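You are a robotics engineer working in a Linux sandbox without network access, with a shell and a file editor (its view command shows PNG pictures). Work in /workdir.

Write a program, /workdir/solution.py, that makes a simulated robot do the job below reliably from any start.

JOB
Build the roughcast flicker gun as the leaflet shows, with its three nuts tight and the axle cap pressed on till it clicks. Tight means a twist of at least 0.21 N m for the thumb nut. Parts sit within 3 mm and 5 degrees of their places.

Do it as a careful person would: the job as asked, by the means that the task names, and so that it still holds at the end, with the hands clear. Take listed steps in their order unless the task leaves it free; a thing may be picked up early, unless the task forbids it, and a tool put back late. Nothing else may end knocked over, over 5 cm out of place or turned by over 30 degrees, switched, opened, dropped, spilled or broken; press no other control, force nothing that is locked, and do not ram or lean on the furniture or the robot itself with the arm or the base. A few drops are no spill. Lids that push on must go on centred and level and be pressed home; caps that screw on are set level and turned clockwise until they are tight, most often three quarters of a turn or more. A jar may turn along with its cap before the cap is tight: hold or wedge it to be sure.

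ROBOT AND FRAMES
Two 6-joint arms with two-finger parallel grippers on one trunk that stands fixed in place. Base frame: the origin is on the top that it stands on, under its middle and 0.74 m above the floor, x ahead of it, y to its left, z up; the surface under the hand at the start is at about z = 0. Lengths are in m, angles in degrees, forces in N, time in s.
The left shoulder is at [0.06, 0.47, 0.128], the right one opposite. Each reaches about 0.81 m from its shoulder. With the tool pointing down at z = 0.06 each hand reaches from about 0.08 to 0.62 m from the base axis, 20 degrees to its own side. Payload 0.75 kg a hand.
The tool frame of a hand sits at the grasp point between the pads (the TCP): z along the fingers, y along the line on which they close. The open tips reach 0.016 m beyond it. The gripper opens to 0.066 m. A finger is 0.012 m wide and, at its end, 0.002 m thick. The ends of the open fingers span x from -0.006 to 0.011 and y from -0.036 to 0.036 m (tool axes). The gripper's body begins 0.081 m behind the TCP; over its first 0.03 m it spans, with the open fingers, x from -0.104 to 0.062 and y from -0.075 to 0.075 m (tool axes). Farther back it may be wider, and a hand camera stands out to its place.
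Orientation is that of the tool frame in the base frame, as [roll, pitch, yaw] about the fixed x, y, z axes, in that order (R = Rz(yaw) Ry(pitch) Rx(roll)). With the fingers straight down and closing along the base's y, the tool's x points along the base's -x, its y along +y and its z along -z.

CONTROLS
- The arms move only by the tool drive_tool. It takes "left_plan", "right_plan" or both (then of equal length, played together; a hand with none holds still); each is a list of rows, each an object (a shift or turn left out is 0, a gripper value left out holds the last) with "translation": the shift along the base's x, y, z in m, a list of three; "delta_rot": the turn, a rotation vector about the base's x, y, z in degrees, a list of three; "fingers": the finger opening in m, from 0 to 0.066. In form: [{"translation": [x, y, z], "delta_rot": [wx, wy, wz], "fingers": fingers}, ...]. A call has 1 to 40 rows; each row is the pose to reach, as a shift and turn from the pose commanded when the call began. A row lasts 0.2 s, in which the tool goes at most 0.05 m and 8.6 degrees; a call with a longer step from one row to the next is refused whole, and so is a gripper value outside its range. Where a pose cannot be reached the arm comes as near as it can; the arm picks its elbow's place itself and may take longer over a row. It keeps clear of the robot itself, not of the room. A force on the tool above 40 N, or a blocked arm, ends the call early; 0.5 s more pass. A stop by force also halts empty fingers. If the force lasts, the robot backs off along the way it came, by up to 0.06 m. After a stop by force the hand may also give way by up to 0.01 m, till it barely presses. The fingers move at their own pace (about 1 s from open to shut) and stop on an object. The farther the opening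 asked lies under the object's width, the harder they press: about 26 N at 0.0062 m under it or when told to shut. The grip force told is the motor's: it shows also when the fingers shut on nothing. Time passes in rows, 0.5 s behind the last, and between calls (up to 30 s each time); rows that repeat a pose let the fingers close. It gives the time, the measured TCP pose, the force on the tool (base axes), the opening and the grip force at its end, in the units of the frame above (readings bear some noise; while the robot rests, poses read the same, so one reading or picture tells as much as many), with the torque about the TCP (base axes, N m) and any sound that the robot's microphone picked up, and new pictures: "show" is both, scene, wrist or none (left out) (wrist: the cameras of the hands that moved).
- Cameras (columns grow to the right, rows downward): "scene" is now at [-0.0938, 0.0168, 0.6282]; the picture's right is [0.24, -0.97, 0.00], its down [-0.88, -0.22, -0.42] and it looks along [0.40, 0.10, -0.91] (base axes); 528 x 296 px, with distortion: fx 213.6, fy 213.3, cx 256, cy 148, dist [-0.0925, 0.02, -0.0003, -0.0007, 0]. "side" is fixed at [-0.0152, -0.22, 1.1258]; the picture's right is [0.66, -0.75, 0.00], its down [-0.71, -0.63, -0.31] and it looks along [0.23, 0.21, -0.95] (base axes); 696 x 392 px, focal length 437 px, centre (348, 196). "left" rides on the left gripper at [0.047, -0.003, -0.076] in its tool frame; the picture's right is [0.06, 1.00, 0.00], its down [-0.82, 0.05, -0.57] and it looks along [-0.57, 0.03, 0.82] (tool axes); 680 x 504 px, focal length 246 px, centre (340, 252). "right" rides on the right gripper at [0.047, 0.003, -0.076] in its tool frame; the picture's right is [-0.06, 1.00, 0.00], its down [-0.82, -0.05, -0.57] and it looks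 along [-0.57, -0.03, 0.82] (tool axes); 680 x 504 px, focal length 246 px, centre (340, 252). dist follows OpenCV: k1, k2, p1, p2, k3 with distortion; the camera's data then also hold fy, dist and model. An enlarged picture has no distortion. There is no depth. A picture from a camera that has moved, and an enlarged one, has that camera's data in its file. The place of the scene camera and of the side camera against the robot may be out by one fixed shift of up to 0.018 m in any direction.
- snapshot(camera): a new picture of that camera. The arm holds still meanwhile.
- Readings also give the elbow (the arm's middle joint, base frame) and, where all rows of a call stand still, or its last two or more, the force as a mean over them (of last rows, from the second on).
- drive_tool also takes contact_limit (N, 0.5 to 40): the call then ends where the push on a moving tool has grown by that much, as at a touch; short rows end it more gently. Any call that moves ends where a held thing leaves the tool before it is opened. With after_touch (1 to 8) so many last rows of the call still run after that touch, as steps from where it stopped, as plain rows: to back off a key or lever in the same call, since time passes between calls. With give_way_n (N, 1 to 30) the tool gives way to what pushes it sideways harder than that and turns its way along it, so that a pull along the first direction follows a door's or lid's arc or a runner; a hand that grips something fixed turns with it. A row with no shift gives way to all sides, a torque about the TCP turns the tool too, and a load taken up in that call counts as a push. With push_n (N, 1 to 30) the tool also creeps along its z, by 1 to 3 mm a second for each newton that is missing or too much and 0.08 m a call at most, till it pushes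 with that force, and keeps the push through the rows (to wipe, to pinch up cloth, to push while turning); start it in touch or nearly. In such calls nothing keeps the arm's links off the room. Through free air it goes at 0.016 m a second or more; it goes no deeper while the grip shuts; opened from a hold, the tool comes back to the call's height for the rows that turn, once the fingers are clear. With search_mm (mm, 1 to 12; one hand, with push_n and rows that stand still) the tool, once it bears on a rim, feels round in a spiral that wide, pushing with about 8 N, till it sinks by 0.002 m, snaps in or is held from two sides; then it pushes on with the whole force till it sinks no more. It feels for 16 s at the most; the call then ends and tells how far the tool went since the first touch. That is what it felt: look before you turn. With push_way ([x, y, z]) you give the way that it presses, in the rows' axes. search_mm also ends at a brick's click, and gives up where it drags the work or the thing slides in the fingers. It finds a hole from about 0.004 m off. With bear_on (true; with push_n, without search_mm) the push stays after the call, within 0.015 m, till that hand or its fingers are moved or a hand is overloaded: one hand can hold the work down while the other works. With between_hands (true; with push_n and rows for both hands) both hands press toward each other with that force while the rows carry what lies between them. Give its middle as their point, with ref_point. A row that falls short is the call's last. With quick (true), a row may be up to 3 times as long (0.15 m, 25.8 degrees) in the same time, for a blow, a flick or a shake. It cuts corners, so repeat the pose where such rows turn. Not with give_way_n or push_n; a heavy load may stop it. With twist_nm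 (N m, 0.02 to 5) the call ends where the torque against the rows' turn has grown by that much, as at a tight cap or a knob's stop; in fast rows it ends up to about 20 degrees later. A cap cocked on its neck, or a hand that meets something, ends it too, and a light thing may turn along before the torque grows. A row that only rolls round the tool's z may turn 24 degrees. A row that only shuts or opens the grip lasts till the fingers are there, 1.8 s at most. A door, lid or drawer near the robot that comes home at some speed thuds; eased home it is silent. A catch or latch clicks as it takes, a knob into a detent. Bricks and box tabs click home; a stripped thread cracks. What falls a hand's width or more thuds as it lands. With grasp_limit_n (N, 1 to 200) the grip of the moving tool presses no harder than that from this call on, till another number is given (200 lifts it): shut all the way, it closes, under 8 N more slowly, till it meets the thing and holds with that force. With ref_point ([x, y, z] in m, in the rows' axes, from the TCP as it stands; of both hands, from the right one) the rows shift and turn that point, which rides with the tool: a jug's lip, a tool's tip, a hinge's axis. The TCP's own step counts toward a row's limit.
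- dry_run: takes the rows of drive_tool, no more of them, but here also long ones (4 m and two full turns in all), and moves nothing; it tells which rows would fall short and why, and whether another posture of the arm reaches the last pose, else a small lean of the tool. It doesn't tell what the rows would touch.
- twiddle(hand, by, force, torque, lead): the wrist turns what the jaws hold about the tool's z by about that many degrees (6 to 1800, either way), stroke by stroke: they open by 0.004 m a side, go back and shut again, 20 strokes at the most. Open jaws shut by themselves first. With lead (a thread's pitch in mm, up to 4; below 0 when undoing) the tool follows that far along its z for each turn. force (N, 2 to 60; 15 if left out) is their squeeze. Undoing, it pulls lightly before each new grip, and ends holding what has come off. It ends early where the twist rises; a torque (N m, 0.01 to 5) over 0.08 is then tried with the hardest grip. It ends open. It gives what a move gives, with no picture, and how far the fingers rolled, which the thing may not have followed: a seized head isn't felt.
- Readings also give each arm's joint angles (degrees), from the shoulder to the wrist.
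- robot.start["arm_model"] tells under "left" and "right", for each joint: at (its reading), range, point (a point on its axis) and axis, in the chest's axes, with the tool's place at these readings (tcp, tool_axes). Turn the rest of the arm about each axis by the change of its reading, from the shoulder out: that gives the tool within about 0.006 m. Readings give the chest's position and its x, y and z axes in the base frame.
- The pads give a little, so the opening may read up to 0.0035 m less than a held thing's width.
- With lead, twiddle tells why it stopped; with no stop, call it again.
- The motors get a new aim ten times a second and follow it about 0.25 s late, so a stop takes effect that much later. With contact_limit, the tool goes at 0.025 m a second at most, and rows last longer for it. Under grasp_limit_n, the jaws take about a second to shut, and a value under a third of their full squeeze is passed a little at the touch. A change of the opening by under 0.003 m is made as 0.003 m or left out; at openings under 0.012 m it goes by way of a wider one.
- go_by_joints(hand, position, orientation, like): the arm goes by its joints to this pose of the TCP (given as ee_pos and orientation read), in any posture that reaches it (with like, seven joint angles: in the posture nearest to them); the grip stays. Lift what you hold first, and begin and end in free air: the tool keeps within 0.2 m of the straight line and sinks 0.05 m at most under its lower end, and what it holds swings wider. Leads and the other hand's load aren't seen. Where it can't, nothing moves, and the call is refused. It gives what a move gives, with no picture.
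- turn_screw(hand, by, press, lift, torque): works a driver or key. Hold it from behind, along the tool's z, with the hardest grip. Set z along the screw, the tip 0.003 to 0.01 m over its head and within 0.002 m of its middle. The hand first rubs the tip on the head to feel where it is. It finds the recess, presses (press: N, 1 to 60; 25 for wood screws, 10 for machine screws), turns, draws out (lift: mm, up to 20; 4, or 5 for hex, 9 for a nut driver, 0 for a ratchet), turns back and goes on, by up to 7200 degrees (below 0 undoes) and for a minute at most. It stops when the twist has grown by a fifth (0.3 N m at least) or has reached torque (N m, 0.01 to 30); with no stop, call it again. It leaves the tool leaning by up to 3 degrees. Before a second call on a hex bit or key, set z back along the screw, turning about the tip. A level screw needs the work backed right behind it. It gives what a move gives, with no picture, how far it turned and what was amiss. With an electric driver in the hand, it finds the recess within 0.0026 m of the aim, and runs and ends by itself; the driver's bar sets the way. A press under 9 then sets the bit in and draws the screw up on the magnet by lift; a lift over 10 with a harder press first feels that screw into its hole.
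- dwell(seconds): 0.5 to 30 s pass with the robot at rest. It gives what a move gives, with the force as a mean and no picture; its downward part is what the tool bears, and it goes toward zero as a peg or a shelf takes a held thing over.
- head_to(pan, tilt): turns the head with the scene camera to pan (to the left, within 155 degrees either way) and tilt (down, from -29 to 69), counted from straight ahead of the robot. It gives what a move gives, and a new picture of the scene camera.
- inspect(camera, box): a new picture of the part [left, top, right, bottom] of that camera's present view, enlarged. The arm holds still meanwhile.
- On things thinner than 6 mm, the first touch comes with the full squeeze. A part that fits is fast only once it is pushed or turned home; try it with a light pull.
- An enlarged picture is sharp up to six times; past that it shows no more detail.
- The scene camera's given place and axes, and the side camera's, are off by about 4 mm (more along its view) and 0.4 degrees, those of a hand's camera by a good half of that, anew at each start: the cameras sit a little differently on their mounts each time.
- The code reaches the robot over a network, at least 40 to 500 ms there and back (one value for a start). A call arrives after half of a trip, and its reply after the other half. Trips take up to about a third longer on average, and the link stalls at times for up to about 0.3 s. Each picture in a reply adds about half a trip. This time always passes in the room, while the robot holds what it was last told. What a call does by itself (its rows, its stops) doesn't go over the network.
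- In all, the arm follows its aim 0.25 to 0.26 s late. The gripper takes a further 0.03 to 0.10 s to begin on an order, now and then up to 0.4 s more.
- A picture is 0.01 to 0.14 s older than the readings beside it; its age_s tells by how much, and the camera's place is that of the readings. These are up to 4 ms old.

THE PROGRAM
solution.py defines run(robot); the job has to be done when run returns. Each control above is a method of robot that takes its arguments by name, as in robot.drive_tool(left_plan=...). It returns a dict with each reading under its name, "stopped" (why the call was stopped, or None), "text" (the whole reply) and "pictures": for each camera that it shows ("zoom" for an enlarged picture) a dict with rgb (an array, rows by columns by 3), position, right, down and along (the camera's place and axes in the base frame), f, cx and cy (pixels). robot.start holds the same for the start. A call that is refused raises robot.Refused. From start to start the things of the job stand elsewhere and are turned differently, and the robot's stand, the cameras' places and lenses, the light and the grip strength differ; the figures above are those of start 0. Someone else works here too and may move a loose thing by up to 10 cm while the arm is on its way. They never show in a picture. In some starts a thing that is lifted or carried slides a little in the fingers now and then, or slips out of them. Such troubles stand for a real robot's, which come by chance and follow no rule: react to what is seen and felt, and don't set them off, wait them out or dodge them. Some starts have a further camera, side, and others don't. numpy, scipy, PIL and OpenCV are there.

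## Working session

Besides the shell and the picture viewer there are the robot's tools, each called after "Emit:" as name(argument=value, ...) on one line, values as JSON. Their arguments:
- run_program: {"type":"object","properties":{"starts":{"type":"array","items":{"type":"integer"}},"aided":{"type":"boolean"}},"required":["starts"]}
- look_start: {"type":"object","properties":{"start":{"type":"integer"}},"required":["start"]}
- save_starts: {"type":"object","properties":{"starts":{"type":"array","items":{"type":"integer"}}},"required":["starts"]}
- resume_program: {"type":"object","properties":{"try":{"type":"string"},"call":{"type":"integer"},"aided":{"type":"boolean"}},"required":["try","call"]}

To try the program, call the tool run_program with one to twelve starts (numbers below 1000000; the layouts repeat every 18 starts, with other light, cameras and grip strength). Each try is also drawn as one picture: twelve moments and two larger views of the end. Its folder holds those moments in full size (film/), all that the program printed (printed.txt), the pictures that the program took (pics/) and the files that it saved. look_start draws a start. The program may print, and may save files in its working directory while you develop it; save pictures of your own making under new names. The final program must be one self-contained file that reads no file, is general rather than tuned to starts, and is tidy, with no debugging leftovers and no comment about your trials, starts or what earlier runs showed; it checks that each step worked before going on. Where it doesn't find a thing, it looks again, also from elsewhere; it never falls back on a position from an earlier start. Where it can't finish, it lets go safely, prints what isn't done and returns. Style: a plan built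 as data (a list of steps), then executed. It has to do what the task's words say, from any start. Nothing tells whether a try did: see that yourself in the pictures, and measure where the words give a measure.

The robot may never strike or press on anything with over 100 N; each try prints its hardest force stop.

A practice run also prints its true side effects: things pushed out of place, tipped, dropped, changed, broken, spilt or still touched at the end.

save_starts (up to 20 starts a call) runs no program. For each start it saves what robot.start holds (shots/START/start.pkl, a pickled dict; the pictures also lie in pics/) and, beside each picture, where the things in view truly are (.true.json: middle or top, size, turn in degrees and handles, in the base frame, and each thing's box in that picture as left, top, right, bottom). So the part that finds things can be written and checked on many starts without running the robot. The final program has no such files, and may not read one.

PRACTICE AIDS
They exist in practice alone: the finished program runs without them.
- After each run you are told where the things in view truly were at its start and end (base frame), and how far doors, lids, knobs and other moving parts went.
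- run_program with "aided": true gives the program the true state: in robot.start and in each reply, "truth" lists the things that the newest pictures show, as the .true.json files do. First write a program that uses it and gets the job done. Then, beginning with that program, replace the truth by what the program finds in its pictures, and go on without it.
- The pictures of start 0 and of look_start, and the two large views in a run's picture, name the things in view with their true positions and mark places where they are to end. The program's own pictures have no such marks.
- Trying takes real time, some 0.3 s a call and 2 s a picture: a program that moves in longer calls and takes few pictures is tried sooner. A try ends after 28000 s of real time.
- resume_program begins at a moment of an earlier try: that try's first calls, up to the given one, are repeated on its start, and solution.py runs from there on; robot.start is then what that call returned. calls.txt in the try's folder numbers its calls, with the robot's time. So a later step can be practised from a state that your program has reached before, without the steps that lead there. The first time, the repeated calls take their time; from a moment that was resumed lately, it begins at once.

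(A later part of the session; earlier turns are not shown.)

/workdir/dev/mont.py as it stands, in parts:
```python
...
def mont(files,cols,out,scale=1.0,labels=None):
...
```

View /tmp/m.png

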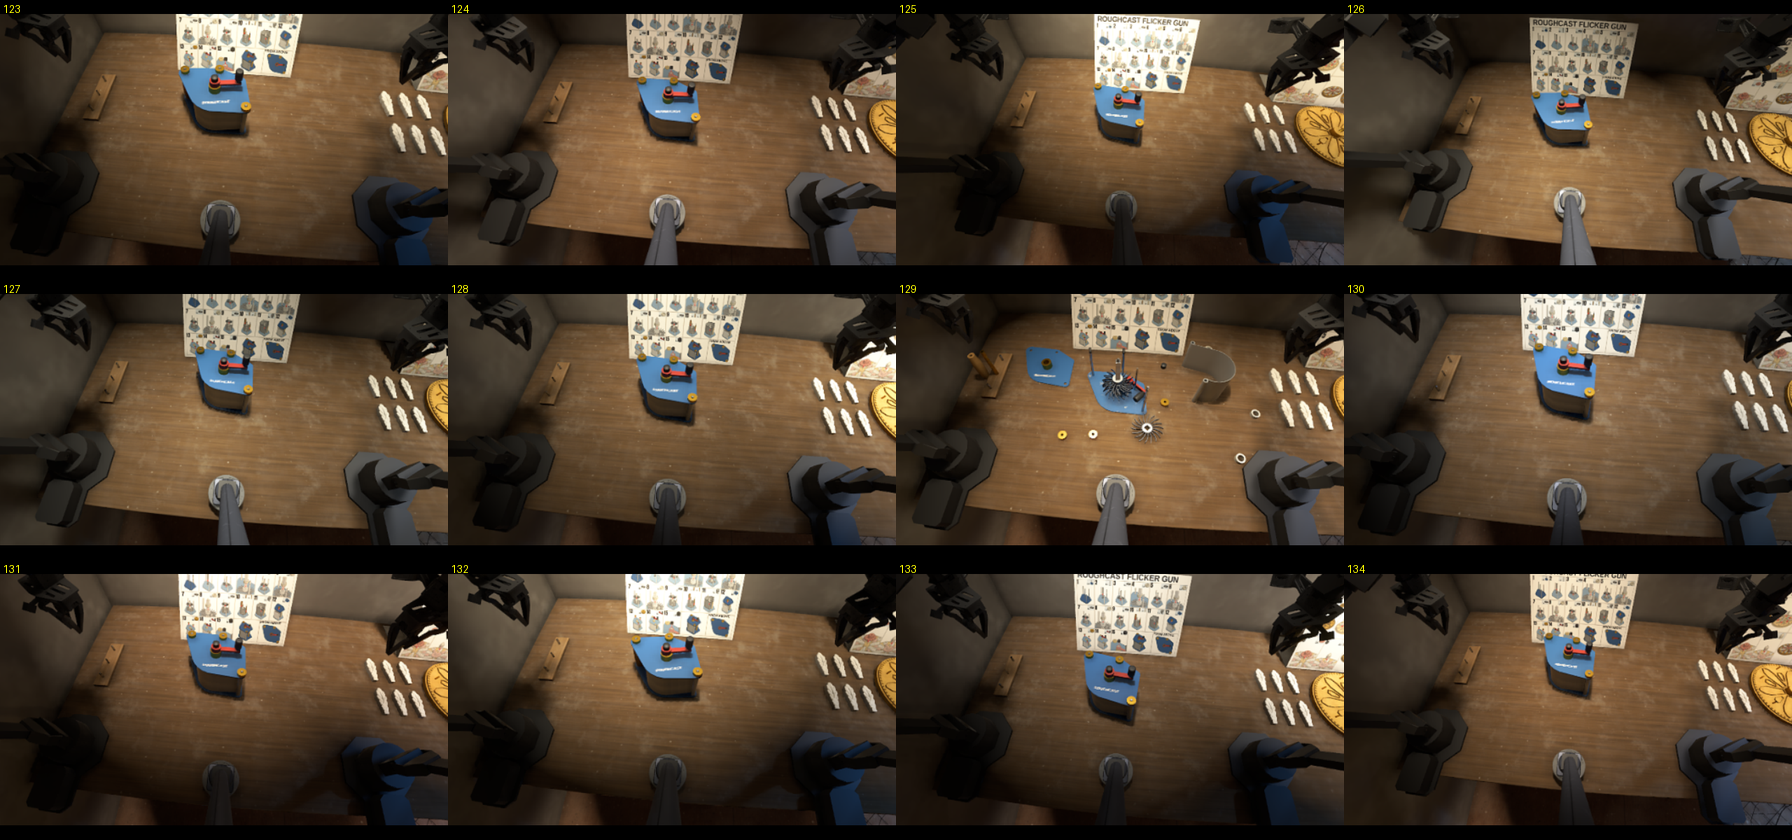

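```bash
cd /workdir; ls runs/058_start133/pics | grep png | awk -F_ '$1>=236 && $1<=256' | tr '\n' ' '; python3 - <<'E'
import sys,glob
sys.path.insert(0,'/workdir/dev')
from mont import mont
fs=[f for f in sorted(glob.glob('/workdir/runs/058_start133/pics/*.png')) if 241<=int(f.split('/')[-1][:3])<=249]
mont(fs,3,'/tmp/m.png',0.8)
E
cat src/d_arm.py | sed -n 95,261p; cat src/g_space.py
```

```text
243_right.png 244_zoom.png 247_right.png 248_zoom.png 254_zoom.png 255_zoom.png 256_zoom.png 
    def camera(self, q):
        return self.tool(q) @ self.mount

    def solve(self, T):
        q = joints(self.side, inv(self.stand) @ T)
        return q - self.bend(q - self.bend(q))


class Arm:
    """One arm: true poses from its readings, and moves that allow for the friction in its joints."""

    def __init__(self, rig, side):
        self.rig, self.side, self.flaws = rig, side, Flaws(side)
        self.offset, self.offsets = np.zeros(3), 0
        self.friction, self.rising, self.lost = FRICTION.copy(), np.zeros(6, int), True
        self.read(rig.robot.start)
        self.aim, self.goal = chain(side, self.q), self.q

    def read(self, reply):
        T = shift(*np.array(reply[self.side + '_ee_pos']) * 1000)
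        T[:3, :3] = Rotation.from_euler('xyz', reply[self.side + '_orientation'], degrees=True).as_matrix()
        picture = (reply.get('pictures') or {}).get(self.side)
        if picture:
            self.offsets += 1
            self.offset += (T[:3, 3] - self.told(picture)[:3, 3] - self.offset) / self.offsets
        self.q = joints(self.side, shift(*-self.offset) @ T)
        self.width, self.angles = reply[self.side + '_width'] * 1000, list(reply[self.side + '_joint angles'])
        self.force = np.array(reply[self.side + '_contact_force'])
        self.torque = -T[:3, 2] @ reply[self.side + '_ft_torque']

    def told(self, picture):
        return camera_pose(picture) @ inv(MOUNT[self.side])

    @property
    def tool(self):
        return self.flaws.tool(self.q)

    def jaws(self, tool=None, width=None):
        tool, width = self.tool if tool is None else tool, self.width if width is None else width
        return [(finger, tool @ shift(y=s * width / 2)) for finger, s in zip(FINGERS, (1, -1))]

    def body(self):
        """The fingers, the palm and the forearm, with their poses."""
        forearm = shift(*links(self.side, self.q)[0]) @ turn('z', self.q[0]) @ turn('y', self.q[1] + self.q[2])
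        return self.jaws() + [(PALM, self.tool), (LIMB, forearm)]

    def glance(self, q):
        """A blank view as the hand's camera would have it in a posture."""
        lens = self.rig.robot.start['pictures'][self.side]
        return View(np.ones_like(lens['rgb']), self.flaws.camera(q), lens['f'], lens['cx'], lens['cy'])

    def look(self, points=None, box=None):
        """A picture from the hand, enlarged on the points or on a box if there is one."""
        if points is not None:
            picture = self.rig.enlarge(self.side, self.glance(self.q), points)
        elif box is not None:
            picture = self.rig.call('inspect', camera=self.side, box=box)['pictures']['zoom']
        else:
            picture = self.rig.call('snapshot', camera=self.side)['pictures'][self.side]
        self.q = joints(self.side, self.told(picture))
        return as_view(picture, self.flaws.camera(self.q))

    def overview(self):
        """The table as the hand sees it."""
        size = self.glance(self.q).size
        return from_above([self.look(box=(np.array([x, y, x + 0.53, y + 0.53]) * np.tile(size, 2)).tolist())
                           for x, y in itertools.product((0, 0.47), repeat=2)])

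    def lag(self, q):
        """How far each joint ends from its command when it comes falling, and when it comes rising."""
        return self.friction + SAG * burden(q)

    def regain(self):
        """After a stop the commanded pose is not known: this sets it anew. The hand has to be in free air."""
        if self.lost:
            command = self.q - self.lag(self.q).mean(0)
            self.aim, self.goal, self.lost = chain(self.side, command), self.q, False
            self.rig.call('go_by_joints', hand=self.side, position=(self.aim[:3, 3] / 1000).tolist(),
                          orientation=Rotation.from_matrix(self.aim[:3, :3]).as_euler('xyz', degrees=True).tolist(),
                          like=self.angles)

    def halted(self):
        self.aim, self.goal, self.lost = chain(self.side, self.q - self.lag(self.q).mean(0)), self.q, True

    def send(self, aims, fingers=None, **options):
        """Plays commanded poses, one a row."""
        while aims:
            rows = []
            for aim in aims[:40]:
                spin = Rotation.from_matrix(aim[:3, :3] @ self.aim[:3, :3].T).as_rotvec(degrees=True)
                if norm(spin) > 150:
                    break
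                rows.append({'translation': ((aim - self.aim)[:3, 3] / 1000).tolist(), 'delta_rot': spin.tolist()})
            if fingers is not None:
                rows[0]['fingers'] = float(np.clip(fingers, 0, OPEN)) / 1000
            reply = self.rig.call('drive_tool', **{self.side + '_plan': rows}, **options)
            self.aim, aims = aims[len(rows) - 1], aims[len(rows):]
            if reply['stopped']:
                self.halted()
                if 'left the tool' in reply['stopped']:
                    raise Lost('the %s hand lost what it held' % self.side)
                break
        return reply

    def play(self, path, pace=40.0, free=True, rest=0, **options):
        """Follows joint angles at `pace` mm a row. In free air the end teaches what the joints lag."""
        aims, command, moved = [], joints(self.side, self.aim), np.zeros(6)
        for q in path:
            if np.isnan(q).any():
                raise Trouble('the %s arm cannot reach a pose' % self.side)
            rising = np.where(abs(q - self.goal) > 0.04, q > self.goal, self.rising)
            self.rising, moved = rising, moved * (rising == self.rising) + abs(q - self.goal)
            target = q - self.lag(q)[rising, range(6)]
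            bare = untwist(inv(chain(self.side, self.goal)) @ chain(self.side, q))
            count = int(np.ceil(max(norm(bare[:3]) / pace, norm(bare[3:]) / 7.5, abs(q - self.goal).max() / 12, 1e-3)))
            while True:
                steps = [chain(self.side, command + (target - command) * (k + 1) / count) for k in range(count)]
                gaps = np.array([untwist(inv(a) @ b) for a, b in zip([chain(self.side, command)] + steps, steps)])
                if norm(gaps[:, :3], axis=1).max() < 48 and norm(gaps[:, 3:], axis=1).max() < 8.4:
                    break
                count += 1
            aims, command, self.goal = aims + steps, target, q
        reply = self.send(aims + aims[-1:] * rest, **options)
        if free and reply['stopped']:
            raise Trouble('the %s arm was stopped: %s' % (self.side, reply['stopped']))
        if free and not self.lost:
            self.friction[self.rising, range(6)] += 0.4 * (moved > 0.3) * np.clip(self.q - self.goal, -1, 1)
        return reply

    def line(self, T, start=None, step=15.0):
        """Joint angles along a straight way to a true pose."""
        start = self.flaws.tool(self.goal) if start is None else start
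        way, spin = (T - start)[:3, 3], untwist(T @ inv(start))[3:]
        count = int(np.ceil(max(norm(way) / step, norm(spin) / 7, 1e-3)))
        poses = []
        for k in np.arange(1, count + 1) / count:
            poses.append(twist(np.r_[0, 0, 0, spin * k]) @ start)
            poses[-1][:3, 3] = start[:3, 3] + way * k
        return np.clip(self.flaws.solve(np.array(poses)), JOINT_LOW + 1.5, JOINT_HIGH - 1.5)

    def leant(self, T, pivot=0.0):
        """The pose itself if the elbow stays well bent, or else leant toward the shoulder about a point of its axis."""
        at = shift(*apply(T, (0, 0, pivot)))
        heading = turn('z', np.degrees(np.arctan2(*(at[:3, 3] - SHOULDER[self.side])[1::-1])))
        poses = at @ heading @ LEANING @ inv(at @ heading) @ T
        return poses[np.argmax(np.r_[self.flaws.solve(poses[:-1])[:, 2] > 32, True])]

    def move(self, T, pace=25.0, **options):
        return self.play(self.line(T, step=max(pace, 5)), pace, **options)

    def roll(self, angle, pace=23.5, **options):
        """Turns the wrist alone; above 0 is clockwise for a tool that points down."""
        count = int(np.ceil(abs(angle) / pace))
        rows = [{'delta_rot': (self.aim[:3, 2] * angle * (k + 1) / count).tolist()} for k in range(count)]
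        reply = self.rig.call('drive_tool', **{self.side + '_plan': rows}, **options)
        self.aim, self.goal = self.aim @ turn('z', angle), self.goal + (0, 0, 0, 0, 0, angle)
        if reply['stopped']:
            self.halted()
        return reply

    def grip(self, width, **options):
        return self.send([self.aim], fingers=width, **options)


def as_view(picture, pose):
    return View(np.ascontiguousarray(picture['rgb']), pose, picture['f'], picture['cx'], picture['cy'])
# ---------------------------------------------------------------- free space

PAD = np.array([2.5, 0, 11])
STAND_RADIUS, GUARD_RADIUS, GUN_RADIUS = 82.0, 108.0, 115.0


@functools.lru_cache(64)
def hand_points(width):
    jaws = [finger.skin[::2] + (0, side * width / 2, 0) for finger, side in zip(FINGERS, (1, -1))]
    return np.concatenate(jaws + [PALM.skin, THROAT.skin])


class Space:
    """What an arm has to keep clear of: things, walls, its own stand and the air over the gun, if its place is given."""

    def __init__(self, arm, things, walls, gun=np.inf):
        self.arm, self.walls, self.gun = arm, np.array(walls), gun
        self.tree = cKDTree(np.concatenate([t.points for t in things]), balanced_tree=False, compact_nodes=False)

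    def gap(self, q, points, enough=20.0):
        """The least distance from the arm, with these points riding on its tool, to anything but the table."""
        if not ((q > JOINT_LOW) & (q < JOINT_HIGH)).all():
            return -np.inf
        elbow, wrist, _ = links(self.arm.side, q)
        tool, radius = self.arm.flaws.tool(q), np.where(abs(points[:, 0]) > 36, STAND_RADIUS, GUARD_RADIUS)
        limb, points = np.linspace(elbow, wrist, 10), apply(tool, points)
        corner = SHOULDER[self.arm.side][:2] + polar(300 * np.sin(np.radians(q[1])), q[0])
        stand = (norm(points[:, :2] - SHOULDER[self.arm.side][:2], axis=1) - radius)[points[:, 2] < 190].min(initial=np.inf)
        wall = (self.walls - np.r_[points[:, :2], limb[:, :2] + 40, [corner + 40]].max(0)).min()
        rough = min(stand, wall, PALM.bottom(tool) - 2, norm(tool[:2, 3] - self.gun) - GUN_RADIUS,
                    self.tree.query(limb, distance_upper_bound=enough + 45)[0].min() - 45, points[:, 2].min() + enough - 1)
        return min(rough, self.tree.query(points, distance_upper_bound=enough)[0].min(), enough)

    def route(self, start, goal, points, margin=12.0):
        """Postures that lead to the goal with the margin to spare, or None."""
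        side, flaws, rng = self.arm.side, self.arm.flaws, np.random.default_rng(0)
        ends = [(q, min(self.gap(q, points), apply(flaws.tool(q), points)[:, 2].min(), margin) - 1) for q in (start, goal)]

        def leg(a, b, step):
            count = int(span(a, b) / step) + 1
            return sweep(side, a, b, np.arange(1, count + 1) / count)

        def free(a, b):
            way = leg(a, b, 14)
            if not abs(np.diff([a, *way, b], axis=0)).max() < 15:
                return False
            for q in rng.permutation(way):
                near = min([margin] + [gap + 0.1 * span(q, end) for end, gap in ends])
                if self.gap(q, points, margin) < near or apply(flaws.tool(q), points)[:, 2].min() < near:
                    return False
            return True

        def through(*vias):
            return np.concatenate([leg(a, b, 38) for a, b in itertools.pairwise((start, *vias, goal))])

        if free(start, goal):
            return through()
        vias, out, back = [], [], []
        shares = np.r_[np.zeros(12), np.ones(12), rng.random(26)]
        for share, spread in itertools.product(shares, (0.3, 0.5, 0.8, 1.1, 1.4, 1.8)):
            tool = flaws.tool(sweep(side, start, goal, [share])[0])
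            tool[:3, 3] += rng.normal((0, 0, 90), 55) * spread
            q = flaws.solve(self.arm.leant(tool))
            if tool[2, 3] > 60 and self.gap(q, points, margin + 5) >= margin + 5:
                vias.append((q, min(tool[2, 3], 300)))
        for q, z in sorted(vias, key=lambda via: span(start, via[0], goal)):
            leaves, arrives = free(start, q), free(q, goal)
            if leaves and arrives:
                return through(q)
            out, back = out + [(q, z)] * leaves, back + [(q, z)] * arrives
        pairs = [(span(start, a, b, goal) - 4 * min(za, zb), a, b) for (a, za), (b, zb) in itertools.product(out, back)]
        for _, a, b in sorted(pairs, key=lambda pair: pair[0])[:400]:
            if free(a, b):
                return through(a, b)
        return None
```

View /tmp/m.png

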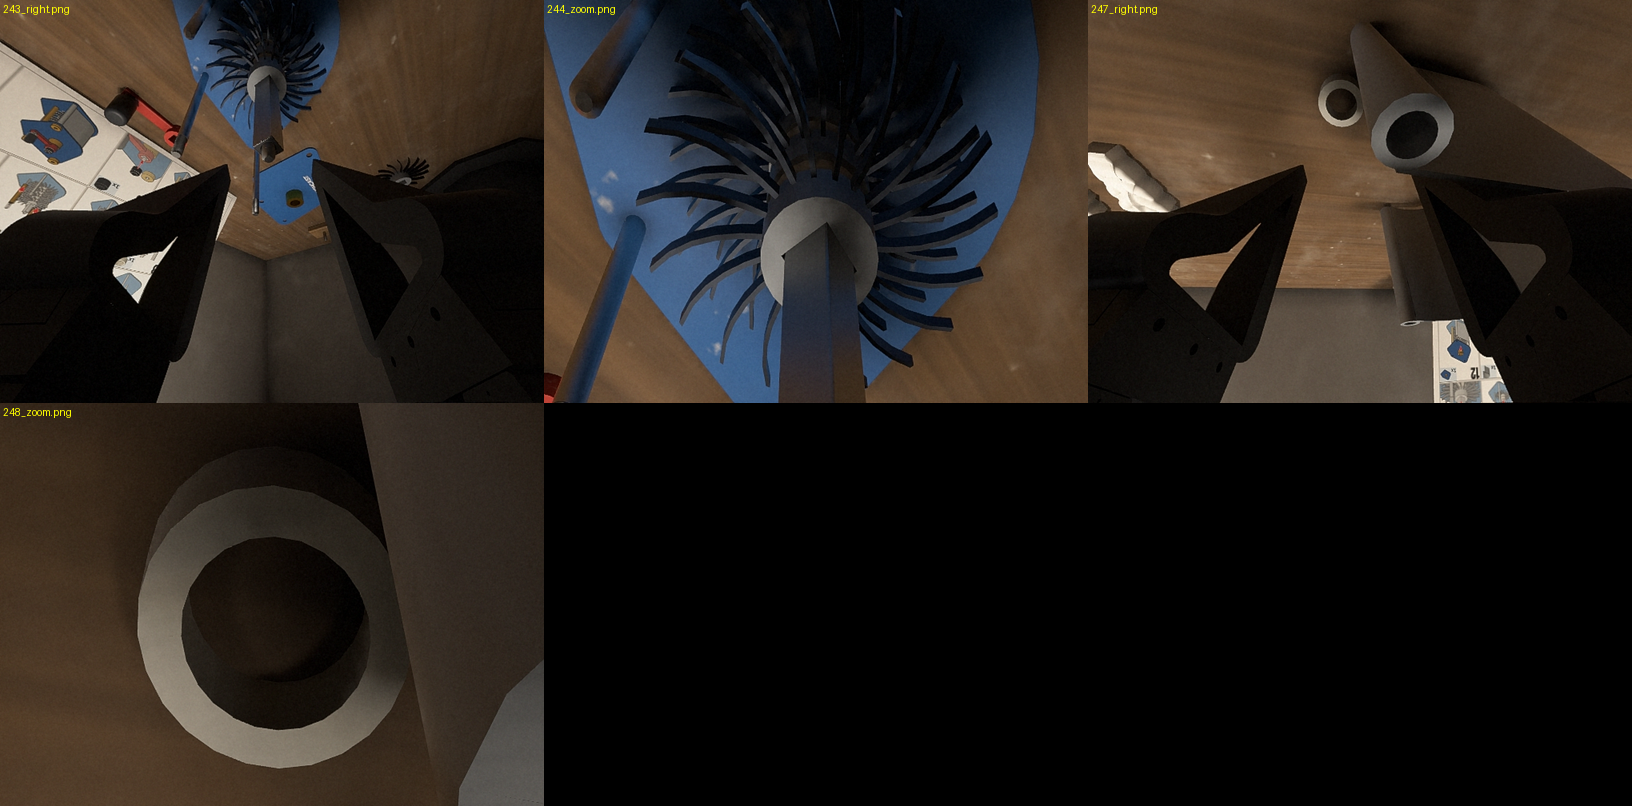

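```bash
cd /workdir; python3 - <<'E'
import sys,glob
sys.path.insert(0,'/workdir/dev')
from mont import mont
fs=sorted(glob.glob('/workdir/runs/058_start133/film/*.png'))[1:8]
mont(fs,3,'/tmp/m.png',1.0)
E
cat src/f_survey.py src/e_rig.py
```

```text
# ---------------------------------------------------------------- finding the parts

Look = namedtuple('Look', 'count tint slack step yaws lying', defaults=[()])
ANY_WAY, ON_SIDE = np.arange(0, 360, 7.5), turn('y', 90)
LOOKS = {
    'leaflet': Look(1, (-0.15, 0.2), 0.1, 5, range(-20, 21, 4)),
    'frame': Look(1, (-0.6, 0.62), 0.2, 5, ANY_WAY),
    'plate': Look(1, (-0.74, 0.7), 0.2, 5, ANY_WAY),
    'hood': Look(1, (-0.12, 0.16), 0.08, 5, ANY_WAY, [turn('x', 90) @ turn('z', a) for a in (9.4, 247.1)]),
    'rack': Look(1, (0.0, -0.05), 0.1, 3, range(-110, -69, 4)),
    'crank': Look(1, (0.9, 0.1), 0.35, 3, ANY_WAY, [turn('y', 3.6) @ turn('x', a) for a in (90, -90)]),
    'wheel': Look(4, (-0.19, 0.26), 0.1, 2, (0, 22.5, 45, 67.5)),
    'spacer': Look(3, (-0.17, 0.18), 0.1, 2, (0,), [ON_SIDE]),
    'shaft': Look(1, (-0.03, 0.05), 0.15, 2, (0, 30, 60), [ON_SIDE @ turn('y', 2.3)]),
    'handle': Look(1, (0.08, -0.28), 0.13, 2, (0,), [ON_SIDE]),
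    'bar': Look(1, (0.2, -1.0), 0.35, 2, (0,), [ON_SIDE]),
    'nut': Look(3, (-0.1, -0.35), 0.5, 2, (0,), [ON_SIDE @ turn('z', 15)]),
    'cap': Look(1, (-0.2, 0.25), 0.13, 2, (0,), [ON_SIDE]),
}
BOARDS = {'rack': ([(-27.5, -100), (27.5, -100), (27.5, 100), (-27.5, 100)], 14),
          'frame': (OUTLINE, 4), 'plate': (OUTLINE, 4)}
YAW_DOUBT = {'wheel': 10, 'shaft': 12, 'nut': 8, 'spacer': 0.01, 'handle': 0.01, 'bar': 0.01, 'cap': 0.01}


def laid(kind, slant=0):
    """The poses in which a part lies on its side, with its middle over the origin."""
    shape, turns = SHAPES[kind], [turn('y', slant) @ T for T in LOOKS[kind].lying]
    return [shift(*-apply(T, shape.middle)[:2], -shape.bottom(T)) @ T for T in turns]


class Thing:
    """Something on the table. It is loose, held (across its girth), fitted (a part of the gun) or fixed."""

    def __init__(self, kind, pose):
        self.kind, self.shape, self.pose, self.girth = kind, SHAPES[kind], pose, 0.0
        self.state = 'loose' if kind in GRIPS else 'fitted' if kind == 'frame' else 'fixed'

    @property
    def body(self):
        return self.shape, self.pose

    @property
    def middle(self):
        return apply(self.pose, self.shape.middle)

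    @property
    def points(self):
        return apply(self.pose, self.shape.skin)

    @property
    def fallen(self):
        return tilt_of(self.pose) > 45

    @property
    def askew(self):
        return tilt_of(self.pose) > 1.5

    def tumbles(self):
        """The ways in which a small part may rest at its place; they are hard to tell apart from afar."""
        if self.kind not in ('spacer', 'nut', 'cap'):
            return []
        rests = [np.eye(4)] + [shift(z=self.shape.high[2]) @ turn('x', 180)] * (self.kind != 'spacer')
        rests += [turn('z', yaw) @ rest for rest in laid(self.kind) for yaw in range(0, 360, 30)]
        return [shift(*self.middle[:2], self.shape.bottom(self.pose)) @ rest for rest in rests]


def tints(view):
    """The colour of each pixel of a view from above, set against the colour of the table's wood."""
    if 'tints' not in view.cache:
        soft = np.log(cv2.GaussianBlur(view.rgb.astype(np.float32), (0, 0), 1) + 4)
        hue, ground = soft[..., ::2] - soft[..., 1:2], table_points(1)[:soft.shape[0], :soft.shape[1]]
        wood = (soft[..., 1] > np.log(35)) & (hue[..., 0] > hue[..., 1])
        middle = wood & (abs(ground[..., :2] - (330, 0)) < (280, 480)).all(2)
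        view.cache['tints'] = hue - np.median(hue[middle if middle.any() else wood], 0)
    return view.cache['tints']


def colouring(view, kind, pose):
    """How well each pixel of a view from above has the colour of a kind of part, from 0 to 1.

    On its side a part catches the light otherwise: a nut shows the brass of the bar, the hood the grey of a wheel.
    """
    look = LOOKS[{'nut': 'bar', 'hood': 'wheel'}.get(kind, kind) if 45 < tilt_of(pose) < 135 else kind]
    return np.exp(-0.5 * ((tints(view) - np.float32(look.tint)) ** 2).sum(2) / look.slack ** 2)


def bare(view, bodies):
    """Which pixels none of the bodies covers, save for the boards on which things may rest."""
    mask, flat = view.rgb.any(2).astype(np.uint8), {SHAPES['rack']: np.inf, SHAPES['frame']: 5, SHAPES['plate']: 5}
    for shape, pose in bodies:
        corners = apply(pose, shape.quads[shape.quads[..., 2].max(1) > flat.get(shape, -np.inf)])
        for quad in view.project(corners[corners[..., 2].max(1) < view.pose[2, 3] - 20]):
            cv2.fillConvexPoly(mask, np.round(quad).astype(np.int32), 0)
    return cv2.erode(mask, np.ones((3, 3))).astype(np.float32)


def find_walls(view):
    """The walls behind the table and to its left, which stand just beyond where the wood ends."""
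    grey, walls = np.diff(tints(view))[..., 0], []
    for profile, high, low in ((np.median(np.c_[grey[:, 280:580], grey[:, 1120:1400]], 1), TABLE[0][1], 560),
                               (np.median(grey[200:650], 0), TABLE[1][1], 480)):
        steps = np.convolve(profile[:high - low], np.repeat((-0.1, 0.1), 10), 'valid')
        walls.append(high - steps.argmax() + 10 if steps.max() > 0.1 else high)
    return walls


def floor(things, places):
    """The height of what a part rests on at these places: a board, the table, or -1 close by a board's edge."""
    heights = np.zeros(len(places))
    for board in sorted((t for t in things if t.kind in BOARDS), key=lambda t: t.pose[2, 3]):
        outline, top = BOARDS[board.kind]
        sides = ConvexHull(outline).equations
        outside = (apply(inv(board.pose), places)[:, :2] @ sides[:, :2].T + sides[:, 2]).max(1)
        heights = np.select([outside < 1, outside < 9], [board.pose[2, 3] + top, -1], heights)
    return heights


def scan(view, kind, rests, step, things, covers):
    """Rates all places on the table for a part in each of its resting poses, and gives the best poses in turn."""
    shape, mask = SHAPES[kind], bare(view, covers)
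    field, base = view.directions(step)
    field = field * cv2.resize(mask, field.shape[1::-1], interpolation=cv2.INTER_AREA)[..., None]
    colour = colouring(view, kind, rests[0]) * mask
    grid = np.array(list(itertools.product(np.arange(-20, 20) * step, repeat=2)), np.float32)
    rated, tried = [], []

    def slid(points, grid):
        uv = view.project(points)
        slopes = np.stack([view.project(points + d) - uv for d in np.eye(3)[:2]]).reshape(2, -1)
        return uv.astype(np.float32) + (grid @ slopes.astype(np.float32)).reshape(len(grid), -1, 2)

    for centre in table_points(40 * step).reshape(-1, 3):
        heights = floor(things, level(grid, 0) + centre).clip(-1 if tilt_of(rests[0]) < 45 else 0)
        for z, rest in itertools.product(np.unique(heights[heights >= 0]), rests):
            T = shift(*centre[:2], z) @ rest
            if sample(colour, slid(apply(T, shape.dots), grid[::7])).mean(1).max() < 0.15:
                continue
            points, ways = shape.contour(apply(inv(T), view.pose[:3, 3]), shape.radius / 9)
            if len(points) < 8:
                continue
            edges = sample(field, (slid(apply(T, points), grid) + 0.5) / base - 0.5).reshape(len(grid), -1)
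            score = edges @ doubled(view.normals(T, points, ways)[1]).ravel() / len(points) * np.sqrt(step)
            score = score + 0.3 * sample(colour, slid(apply(T, shape.dots), grid)).mean(1)
            score = (score * (heights == z)).reshape(40, 40)
            peaks = np.flatnonzero((score == cv2.dilate(score, np.ones((13, 13)))) & (score > 0.4))
            rated += [(score.flat[k], shift(*grid[k]) @ T) for k in peaks]
    for _, T in sorted(rated, key=lambda r: -r[0]):
        if all(norm(apply(T, shape.middle) - other) > 4 * step for other in tried):
            tried.append(apply(T, shape.middle))
            yield T


def resting_ways():
    """How parts are sought: standing, lying, leaning, perched. Gives the kind, its poses, the scan's step and the doubt."""
    for kind, look in LOOKS.items():
        yield kind, [turn('z', yaw) for yaw in look.yaws], look.step, (look.step, look.step, 0.2, 0.1, 0.1)
    for slant, (kind, look) in itertools.product((0, 8, 16, 26), LOOKS.items()):
        for rest in laid(kind, slant) if kind in ('shaft', 'handle', 'bar') or not slant else ():
            long, steep = SHAPES[kind].radius > 30, abs(rest[2, :3])
            tight = 3.5 if slant else 0.5 + long
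            rests = [turn('z', yaw) @ rest for yaw in ANY_WAY[::1 if long else 3]]
            yield kind, rests, max(2 + long, look.step), np.r_[4 + (tight - 4) * steep, tight + (6 - tight) * steep[:2]]
    for kind in 'wheel', 'plate', 'hood', 'crank':
        yield kind, [upright(0, 0, 5, yaw) for yaw in LOOKS[kind].yaws], LOOKS[kind].step + 1, (4, 4, 4, 5, 5)


def survey(view, things, covers, ghosts=()):
    """Brings the list of things up to date with a view from above. The covers are the robot's own parts.

    Ghosts are earlier finds that a close look did not bear out; what was a ghost twice is passed over.
    Gives, for kinds that are still missing, the place where something most like them was seen.
    """
    def bodies(*ignored):
        return covers + [t.body for t in things if t not in ignored]

    def plausible(thing):
        dots = apply(thing.pose, thing.shape.dots)
        dots = dots[view.clear(dots, bodies())]
        colour = sample(colouring(view, thing.kind, thing.pose), view.project(dots)[None]).mean() if len(dots) else 0
        alone = all(norm((thing.pose - t.pose)[:3, 3]) > 20 for t in things if t.kind == thing.kind)
        haunted = sum(t.kind == thing.kind and norm(t.middle - thing.middle) < 15 for t in ghosts) > 1
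        if not alone or haunted or unit((view.pose - thing.pose)[:3, 3])[2] < 0.45:
            return False
        if thing.askew:
            sunk = (floor(things, thing.points).clip(0) - thing.points[:, 2] > 5).mean()
            return sunk < 0.03 and colour > (0.35 if thing.kind in ('shaft', 'handle', 'wheel', 'plate') else 0.15)
        return colour > 0.08 and abs(floor(things, thing.pose[None, :3, 3])[0] - thing.pose[2, 3]) < 0.9

    def missing(kind):
        return LOOKS[kind].count - sum(t.kind == kind for t in things)

    def settle(kind, guess, doubt):
        """Fits a part; a nut on its rim is tried in all the ways that it may point."""
        def near(pose):
            return fit(SHAPES[kind], pose, (*doubt, YAW_DOUBT.get(kind, 3)), [view], bodies())

        found = near(guess)
        thing = Thing(kind, found.pose)
        ways = thing.tumbles() if kind == 'nut' and thing.fallen and found.merit > 0.6 and plausible(thing) else []
        return best_of(found, *(near(near(T).pose) for T in ways if 45 < tilt_of(T) < 135))

    for thing in [t for t in things if t.state == 'loose']:
        found = fit(thing.shape, thing.pose, (1.5, 1.5, 1, 0.3, 0.3, 2), [view], bodies(thing))
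        if found.seen > 0.45 and not found.likely:
            things.remove(thing)
    hints = []
    for kind, rests, step, doubt in (way for way in resting_ways() if missing(way[0])):
        guesses = itertools.islice(scan(view, kind, rests, step, things, bodies()), missing(kind) + 5)
        for found in sorted((settle(kind, T, doubt) for T in guesses), key=lambda f: -f.merit):
            thing = Thing(kind, found.pose)
            if missing(kind) and found.merit > 0.7 and plausible(thing):
                if found.sure and found.seen > 0.33:
                    things.append(thing)
                else:
                    hints.append((found.merit * found.seen, kind, thing.middle[:2]))
    return {kind: place for _, kind, place in sorted(hints, key=lambda hint: hint[0]) if missing(kind)}
# ---------------------------------------------------------------- the robot as a whole

HEAD_DOUBT = np.array([10, 10, 10, 0.4, 0.4, 0.4])
CALIBRATION = [(360, 380, 240, -20, 20), (300, 200, 235, 0, 0), (200, 150, 235, -50, 0), (330, 90, 240, 90, 0),
               (310, 100, 240, 155, 0), (330, 50, 240, 150, -30), (240, 30, 300, -20, 25), (230, 60, 235, 25, 15),
               (300, 110, 240, -100, 0), (240, 240, 230, -160, 0)]


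class Rig:
    """Both arms and the head camera, all calibrated against the grain of the table top."""

    def __init__(self, robot):
        self.robot, self.heard = robot, ''
        self.arms = {side: Arm(self, side) for side in SHOULDER}
        self.lens, self.head_flaw = None, np.eye(4)

    def call(self, name, **arguments):
        try:
            reply = getattr(self.robot, name)(**arguments)
        except self.robot.Refused as refusal:
            raise Trouble('%s was refused: %s' % (name, refusal))
        if 'left_ee_pos' in reply:
            for arm in self.arms.values():
                arm.read(reply)
        if not reply.get('stopped'):
            reply['stopped'] = 'out of reach' if 'hand out of reach' in reply['text'] else None
        self.heard += str(reply.get('heard') or '')
        return reply

    def prepare(self):
        """Lifts both hands out of the head's sight, calibrates, and gives the view of the whole table."""
        for side, arm in self.arms.items():
            arm.regain()
            arm.move(arm.leant(shift(z=max(300 - arm.tool[2, 3], 0)) @ arm.tool))
            arm.play([self.rest(side)])
        self.lens = self.call('head_to', pan=5, tilt=62)['pictures']['scene']
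        return self.calibrate(self.overview())

    def enlarge(self, camera, view, points, zoom=None, bulge=0.0):
        uv = view.project(np.asarray(points, float)) - (view.cx, view.cy)
        uv = uv * (1 + bulge * np.minimum((uv ** 2).sum(1, keepdims=True) / view.f ** 2, 1.5)) + (view.cx, view.cy)
        low, high = np.clip(uv.min(0), 0, view.size), np.clip(uv.max(0), 0, view.size)
        size = view.size / (zoom or np.clip((view.size / (high - low + 1)).min(), 1.05, 6))
        corner = np.clip((low + high - size) / 2, 0, view.size - size)
        return self.call('inspect', camera=camera, box=np.r_[corner, corner + size].tolist())['pictures']['zoom']

    def head_view(self, picture):
        return as_view(picture, self.head_flaw @ camera_pose(picture))

    def head_look(self, points, zoom=None):
        return self.head_view(self.enlarge('scene', self.head_view(self.lens), points, zoom, 0.85 * self.lens['dist'][0]))

    def overview(self):
        """The whole table as the head sees it."""
        return from_above(list(self.tiles(table_points(40).reshape(-1, 3))))

    def tiles(self, points, zoom=3.6):
        lens = self.head_view(self.lens)
        uv = lens.project(points) - (lens.cx, lens.cy)
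        uv = uv * (1 + 0.85 * self.lens['dist'][0] * np.minimum((uv ** 2).sum(1, keepdims=True) / lens.f ** 2, 1.5))
        uv, size = np.clip(uv + (lens.cx, lens.cy), 0, lens.size), lens.size / zoom

        def spread(values, width):
            count = int(np.ceil(max(np.ptp(values) - width, 0) / (0.9 * width))) + 1
            return np.linspace(values.min(), max(values.max() - width, values.min()), count)

        for top in spread(uv[:, 1], size[1]):
            for left in spread(uv[abs(uv[:, 1] - top - size[1] / 2) <= size[1] / 2 + 1, 0], size[0]):
                corner = np.minimum((left, top), lens.size - size)
                reply = self.call('inspect', camera='scene', box=np.r_[corner, corner + size].tolist())
                yield self.head_view(reply['pictures']['zoom'])

    def calibrate(self, overview):
        """Fits the flaws of both arms and of the head so that all cameras see the table's grain in one place."""
        sightings, x = [], np.zeros(6 + 2 * len(Flaws.DOUBT))
        eye = shift(*overview.pose[:3, 3])

        def unpack(x):
            values = Flaws.USUAL + Flaws.DOUBT * x[6:].reshape(2, -1)
            return eye @ twist(x[:6] * HEAD_DOUBT) @ inv(eye), {s: Flaws(s, v) for s, v in zip(SHOULDER, values)}

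        def misses(x):
            head, flaws = unpack(x)
            return np.array([(meet(flaws[side].camera(q), own) - meet(head @ overview.pose, other))[:, :2]
                             for side, q, own, other in sightings])

        for side, arm in self.arms.items():
            for place in CALIBRATION:
                arm.play([self.posture(side, *place)], rest=1)
                rays = match_table(arm.look(), overview)
                if rays:
                    some = np.linspace(0, len(rays[0]) - 1, 40).astype(int)
                    sightings.append((side, arm.q, rays[0][some], rays[1][some]))
            arm.play([self.rest(side)])
        while min(sum(s[0] == side for s in sightings) for side in SHOULDER) >= 5:
            x = least_squares(lambda x: np.r_[misses(x).ravel(), x], x, method='lm').x
            errors = norm(misses(x), axis=2).mean(1)
            if errors.max() < 1.2:
                self.head_flaw, flaws = unpack(x)
                for side, arm in self.arms.items():
                    arm.flaws = flaws[side]
                return overview.moved(self.head_flaw)
            sightings.pop(errors.argmax())
        raise Trouble('the cameras could not be matched to each other')

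    def posture(self, side, x, y, z, swing=0.0, tilt=0.0):
        """Joint angles for a place given as for the left arm; swing turns the tool from the arm's own heading."""
        s = 1 if side == 'left' else -1
        heading = np.degrees(np.arctan2(s * y - SHOULDER[side][1], x - SHOULDER[side][0]))
        return self.arms[side].flaws.solve(shift(x, s * y, z) @ pointing(heading + s * swing, tilt))

    def rest(self, side):
        return self.posture(side, 270, 370, 310)
```

View /tmp/m.png

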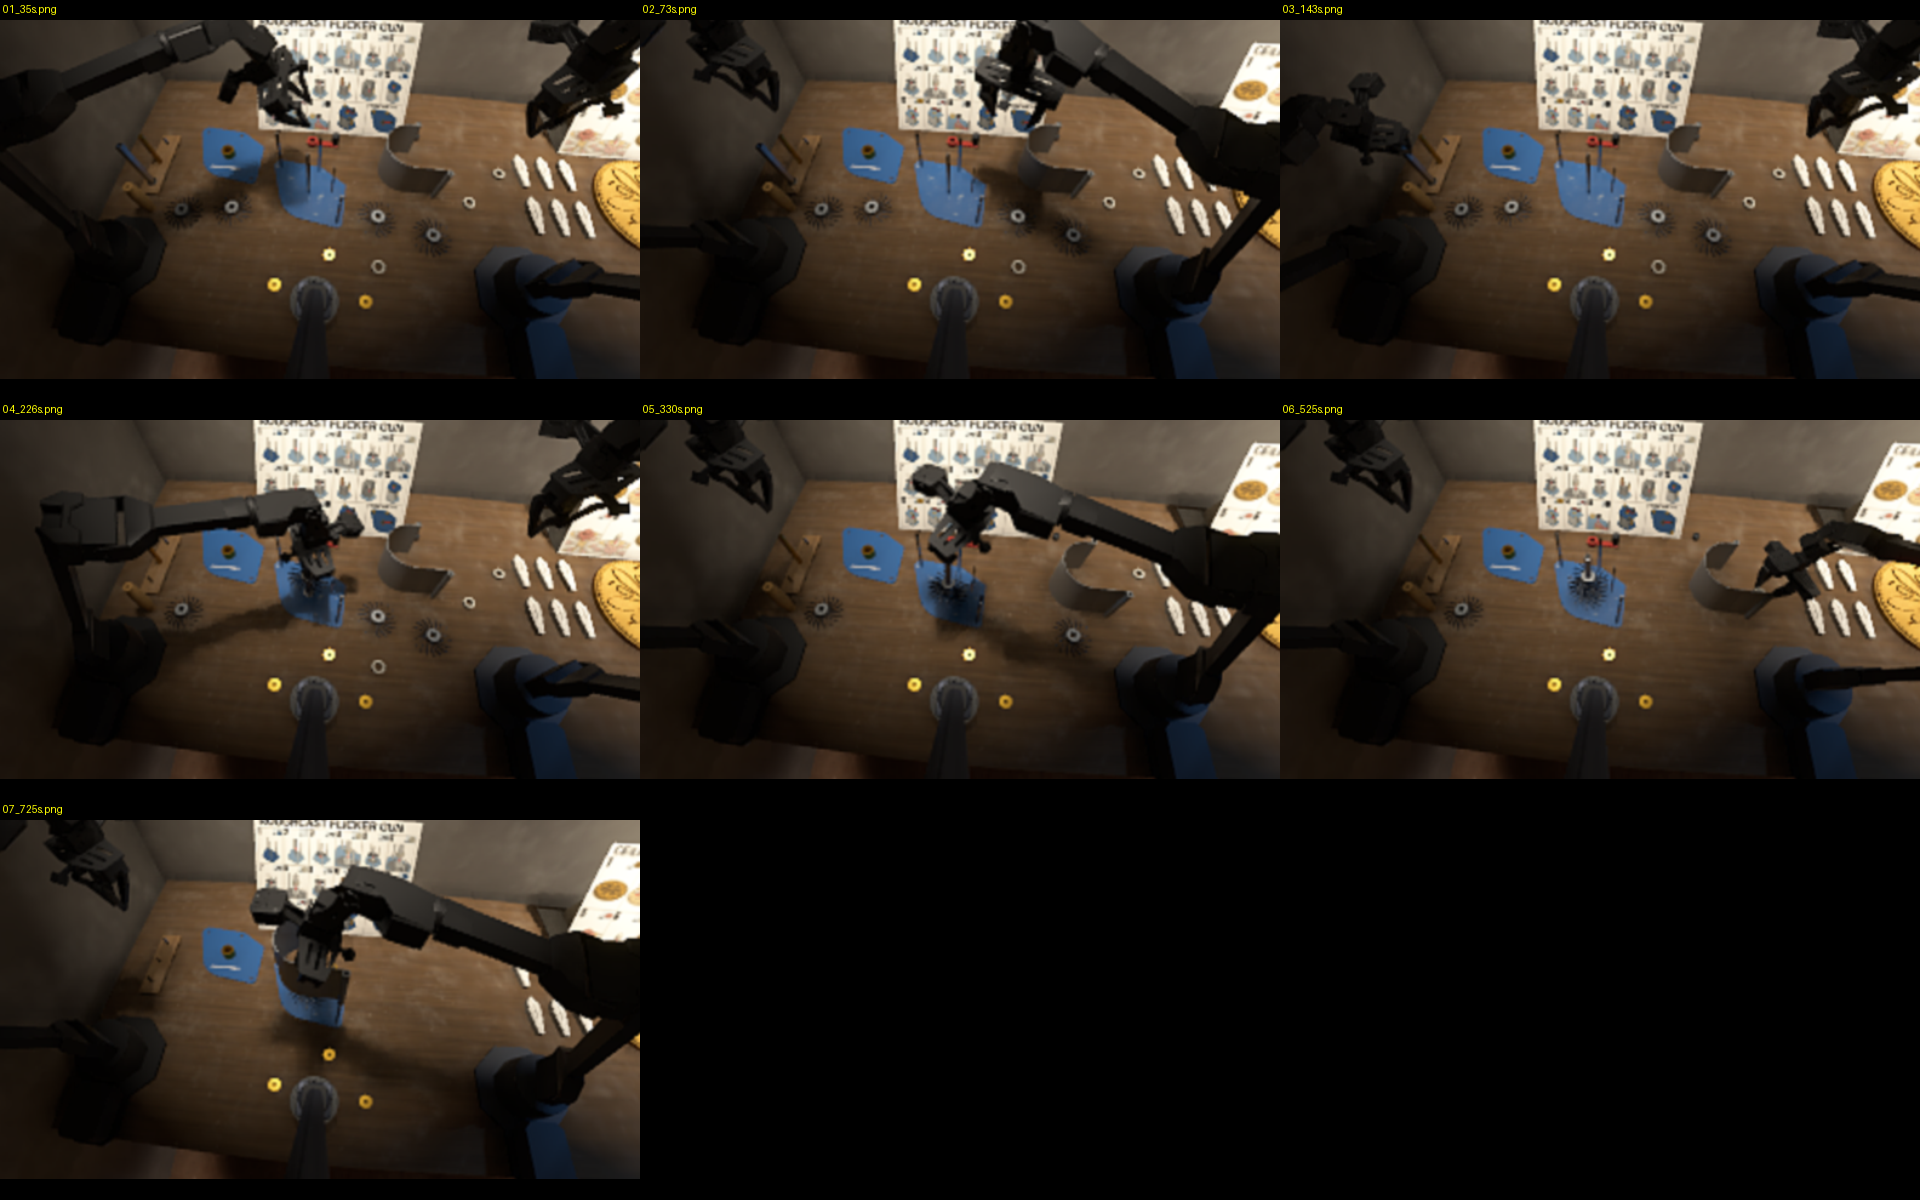

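```bash
cd /workdir; sed -n '/^class Found/,/^def best_of/p;/^Found/,/^def best_of/p' src/c_vision.py | head -120; grep -n "likely\|sure" src/c_vision.py; cat src/b_parts.py | sed -n 1,62p
```

```text
12:    def sure(self):
16:    def likely(self):
# ---------------------------------------------------------------- the kit and the hand

ROD_A, ROD_B, ROD_C, PIN_D = (-85.2, 75.0), (19.0, 71.1), (80.1, -73.6), (59.0, 12.1)
BASE_TOP, PIN_TOP, THREAD_END, ROD_TOP, SHAFT_TOP, AXLE_TOP = 4.0, 115.2, 117.0, 137.2, 160.0, 169.0
PITCH, KEY_PLAY = 1.25, 4.0
OUTLINE = np.concatenate([polar(r, np.arange(a, b + 1, 15)) + at for at, r, a, b in (
    (ROD_A, 19.9, 90, 195), ((0, 0), 76, 210, 255), (ROD_C, 13.8, 270, 360),
    ((81.8, 30), 12.1, 0, 60), (ROD_B, 13.8, 60, 90))])
HOOD_WALL = np.r_[polar(66.1, np.linspace(75, 270, 27)), [(40, -66.1), (80, -66.1)]]
KNOB = [(0, 7.65), (6, 7.65), (6, 11), (6.7, 12.75), (10.3, 16.7), (11, 18.4), (11, 46.4), (9.4, 49.3), (0, 49.3)]


def rod(at, radius, top, tip, taper, foot=BASE_TOP):
    return lathe([(0, foot), (radius, foot), (radius, top - taper), (tip, top), (0, top)], at, 16)


def keyed_hub(radius, height):
    return [square(14.8, 0), circle(radius, 0), circle(radius, height), square(14.8, height)]


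def taper(*sections):
    """A loft through rectangles (x0, x1, y0, y1, z), z rising."""
    rings = [level([(x0, y0), (x1, y0), (x1, y1), (x0, y1)], z) for x0, x1, y0, y1, z in sections]
    return [np.tile(rings[0].mean(0), (4, 1))] + rings + [np.tile(rings[-1].mean(0), (4, 1))]


RODS = [rod((0, 0), 4, AXLE_TOP, 2.55, 2.2), rod(PIN_D, 3, PIN_TOP, 1.58, 4.6)] + [
    rod(at, 4, ROD_TOP, 3.05, 1.8) for at in (ROD_A, ROD_B, ROD_C)]
SHAPES = {
    'frame': Shape([slab(OUTLINE, 0, BASE_TOP)] + RODS),
    'shaft': Shape([[circle(4.6, 0), circle(13, 0), circle(13, 3), square(13.6, 3), square(13.6, 155.8),
                     circle(4.6, 155.8)]]),
    'wheel': Shape([keyed_hub(16, 18), tube(51, 16, 0, 8, n=24)], drawn=1),
    'spacer': Shape([tube(15, 10.3, 0, 12, n=24)]),
    'handle': Shape([lathe([(4.55, 0), (12, 0), (14.7, 28), (15.6, 56.3), (14.7, 84.6), (12, 112.6), (4.55, 112.6)],
                           n=24)]),
    'bar': Shape([tube(6.8, 3.4, 0, 111, n=24)]),
    'hood': Shape([strip(HOOD_WALL, 1.8, 0, 113)] + [tube(7.5, 4.7, 0, 113, at, 16) for at in (ROD_B, ROD_C)]),
    'plate': Shape([slab(OUTLINE, 0, 4), tube(18, 10.7, 4, 26, n=24)] + [
        lathe([(4.8, 0), (5.3, 0), (5.3, 4.01), (4.8, 4.02)], at, 16) for at in (ROD_A, ROD_B, ROD_C)]),
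    'nut': Shape([lathe([(4.45, 0), (8, 0), (8, 4), (14, 4), (14, 14), (4.45, 14)], n=12)]),
    'rod': Shape([rod((0, 0), 4, ROD_TOP, 3.05, 1.8, 121)]),
    'axle': Shape([rod((0, 0), 4, AXLE_TOP, 2.55, 2.2, SHAFT_TOP)]),
    'crank': Shape([keyed_hub(15, 15.75), box(13, 73, -7.8, 7.8, 0, 7.65), lathe(KNOB, (65.6, 0), 20)]),
    'cap': Shape([lathe([(0, 12), (4, 12), (4, 0), (10, 0), (10, 13), (6, 15), (0, 16)], n=24)]),
    'rack': Shape([box(-27.5, 27.5, -100, 100, 0, 14)] + [lathe([(0, 14), (3, 14), (3, 44), (0, 44)], (0, y), 8)
                                                       for y in (-65, 0, 65)], drawn=1),
    'leaflet': Shape([taper((0, 8, -212, 212, 0), (149, 157, -212, 212, 257))], gap=8),
    'post': Shape([lathe([(0, 0), (52, 0), (52, 62), (34, 70), (34, 110), (0, 120)], n=16),
                   taper((-24, 24, -24, 24, 110), (-150, -100, -24, 24, 500))], gap=8),
}

FINGER = (-28, 33, 7, 28, -55), (-22.5, 19.5, 5.9, 23, -40), (-1.6, 8.1, 0, 2, 16)
FINGER_FOOT = -24, 24, -4, 30, -81, -55
FINGERS = (Shape([taper(*FINGER), box(*FINGER_FOOT)], drawn=1),
           Shape([taper(*[(x0, x1, -y1, -y0, z) for x0, x1, y0, y1, z in FINGER]),
                  box(*FINGER_FOOT[:2], -FINGER_FOOT[3], -FINGER_FOOT[2], *FINGER_FOOT[4:])], drawn=1))
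PALM = Shape([box(-27, 27, -78, 78, -112, -79), box(24, 65, -15, 15, -98, -68), box(-35, 35, -39, 39, -215, -112),
              taper((-78, -24, -33, 33, -143), (-115, -24, -33, 33, -110), (-107, -82, -33, 33, -80))], gap=7)
THROAT = Shape([box(-18, 18, -18, 18, -72, -70)], gap=4)
LIMB = Shape([box(-38, 38, -38, 38, -30, 330)])
STAND = Shape([lathe([(0, 0), (112, 0), (112, 22), (75, 70), (75, 190), (0, 190)], n=12)])
```

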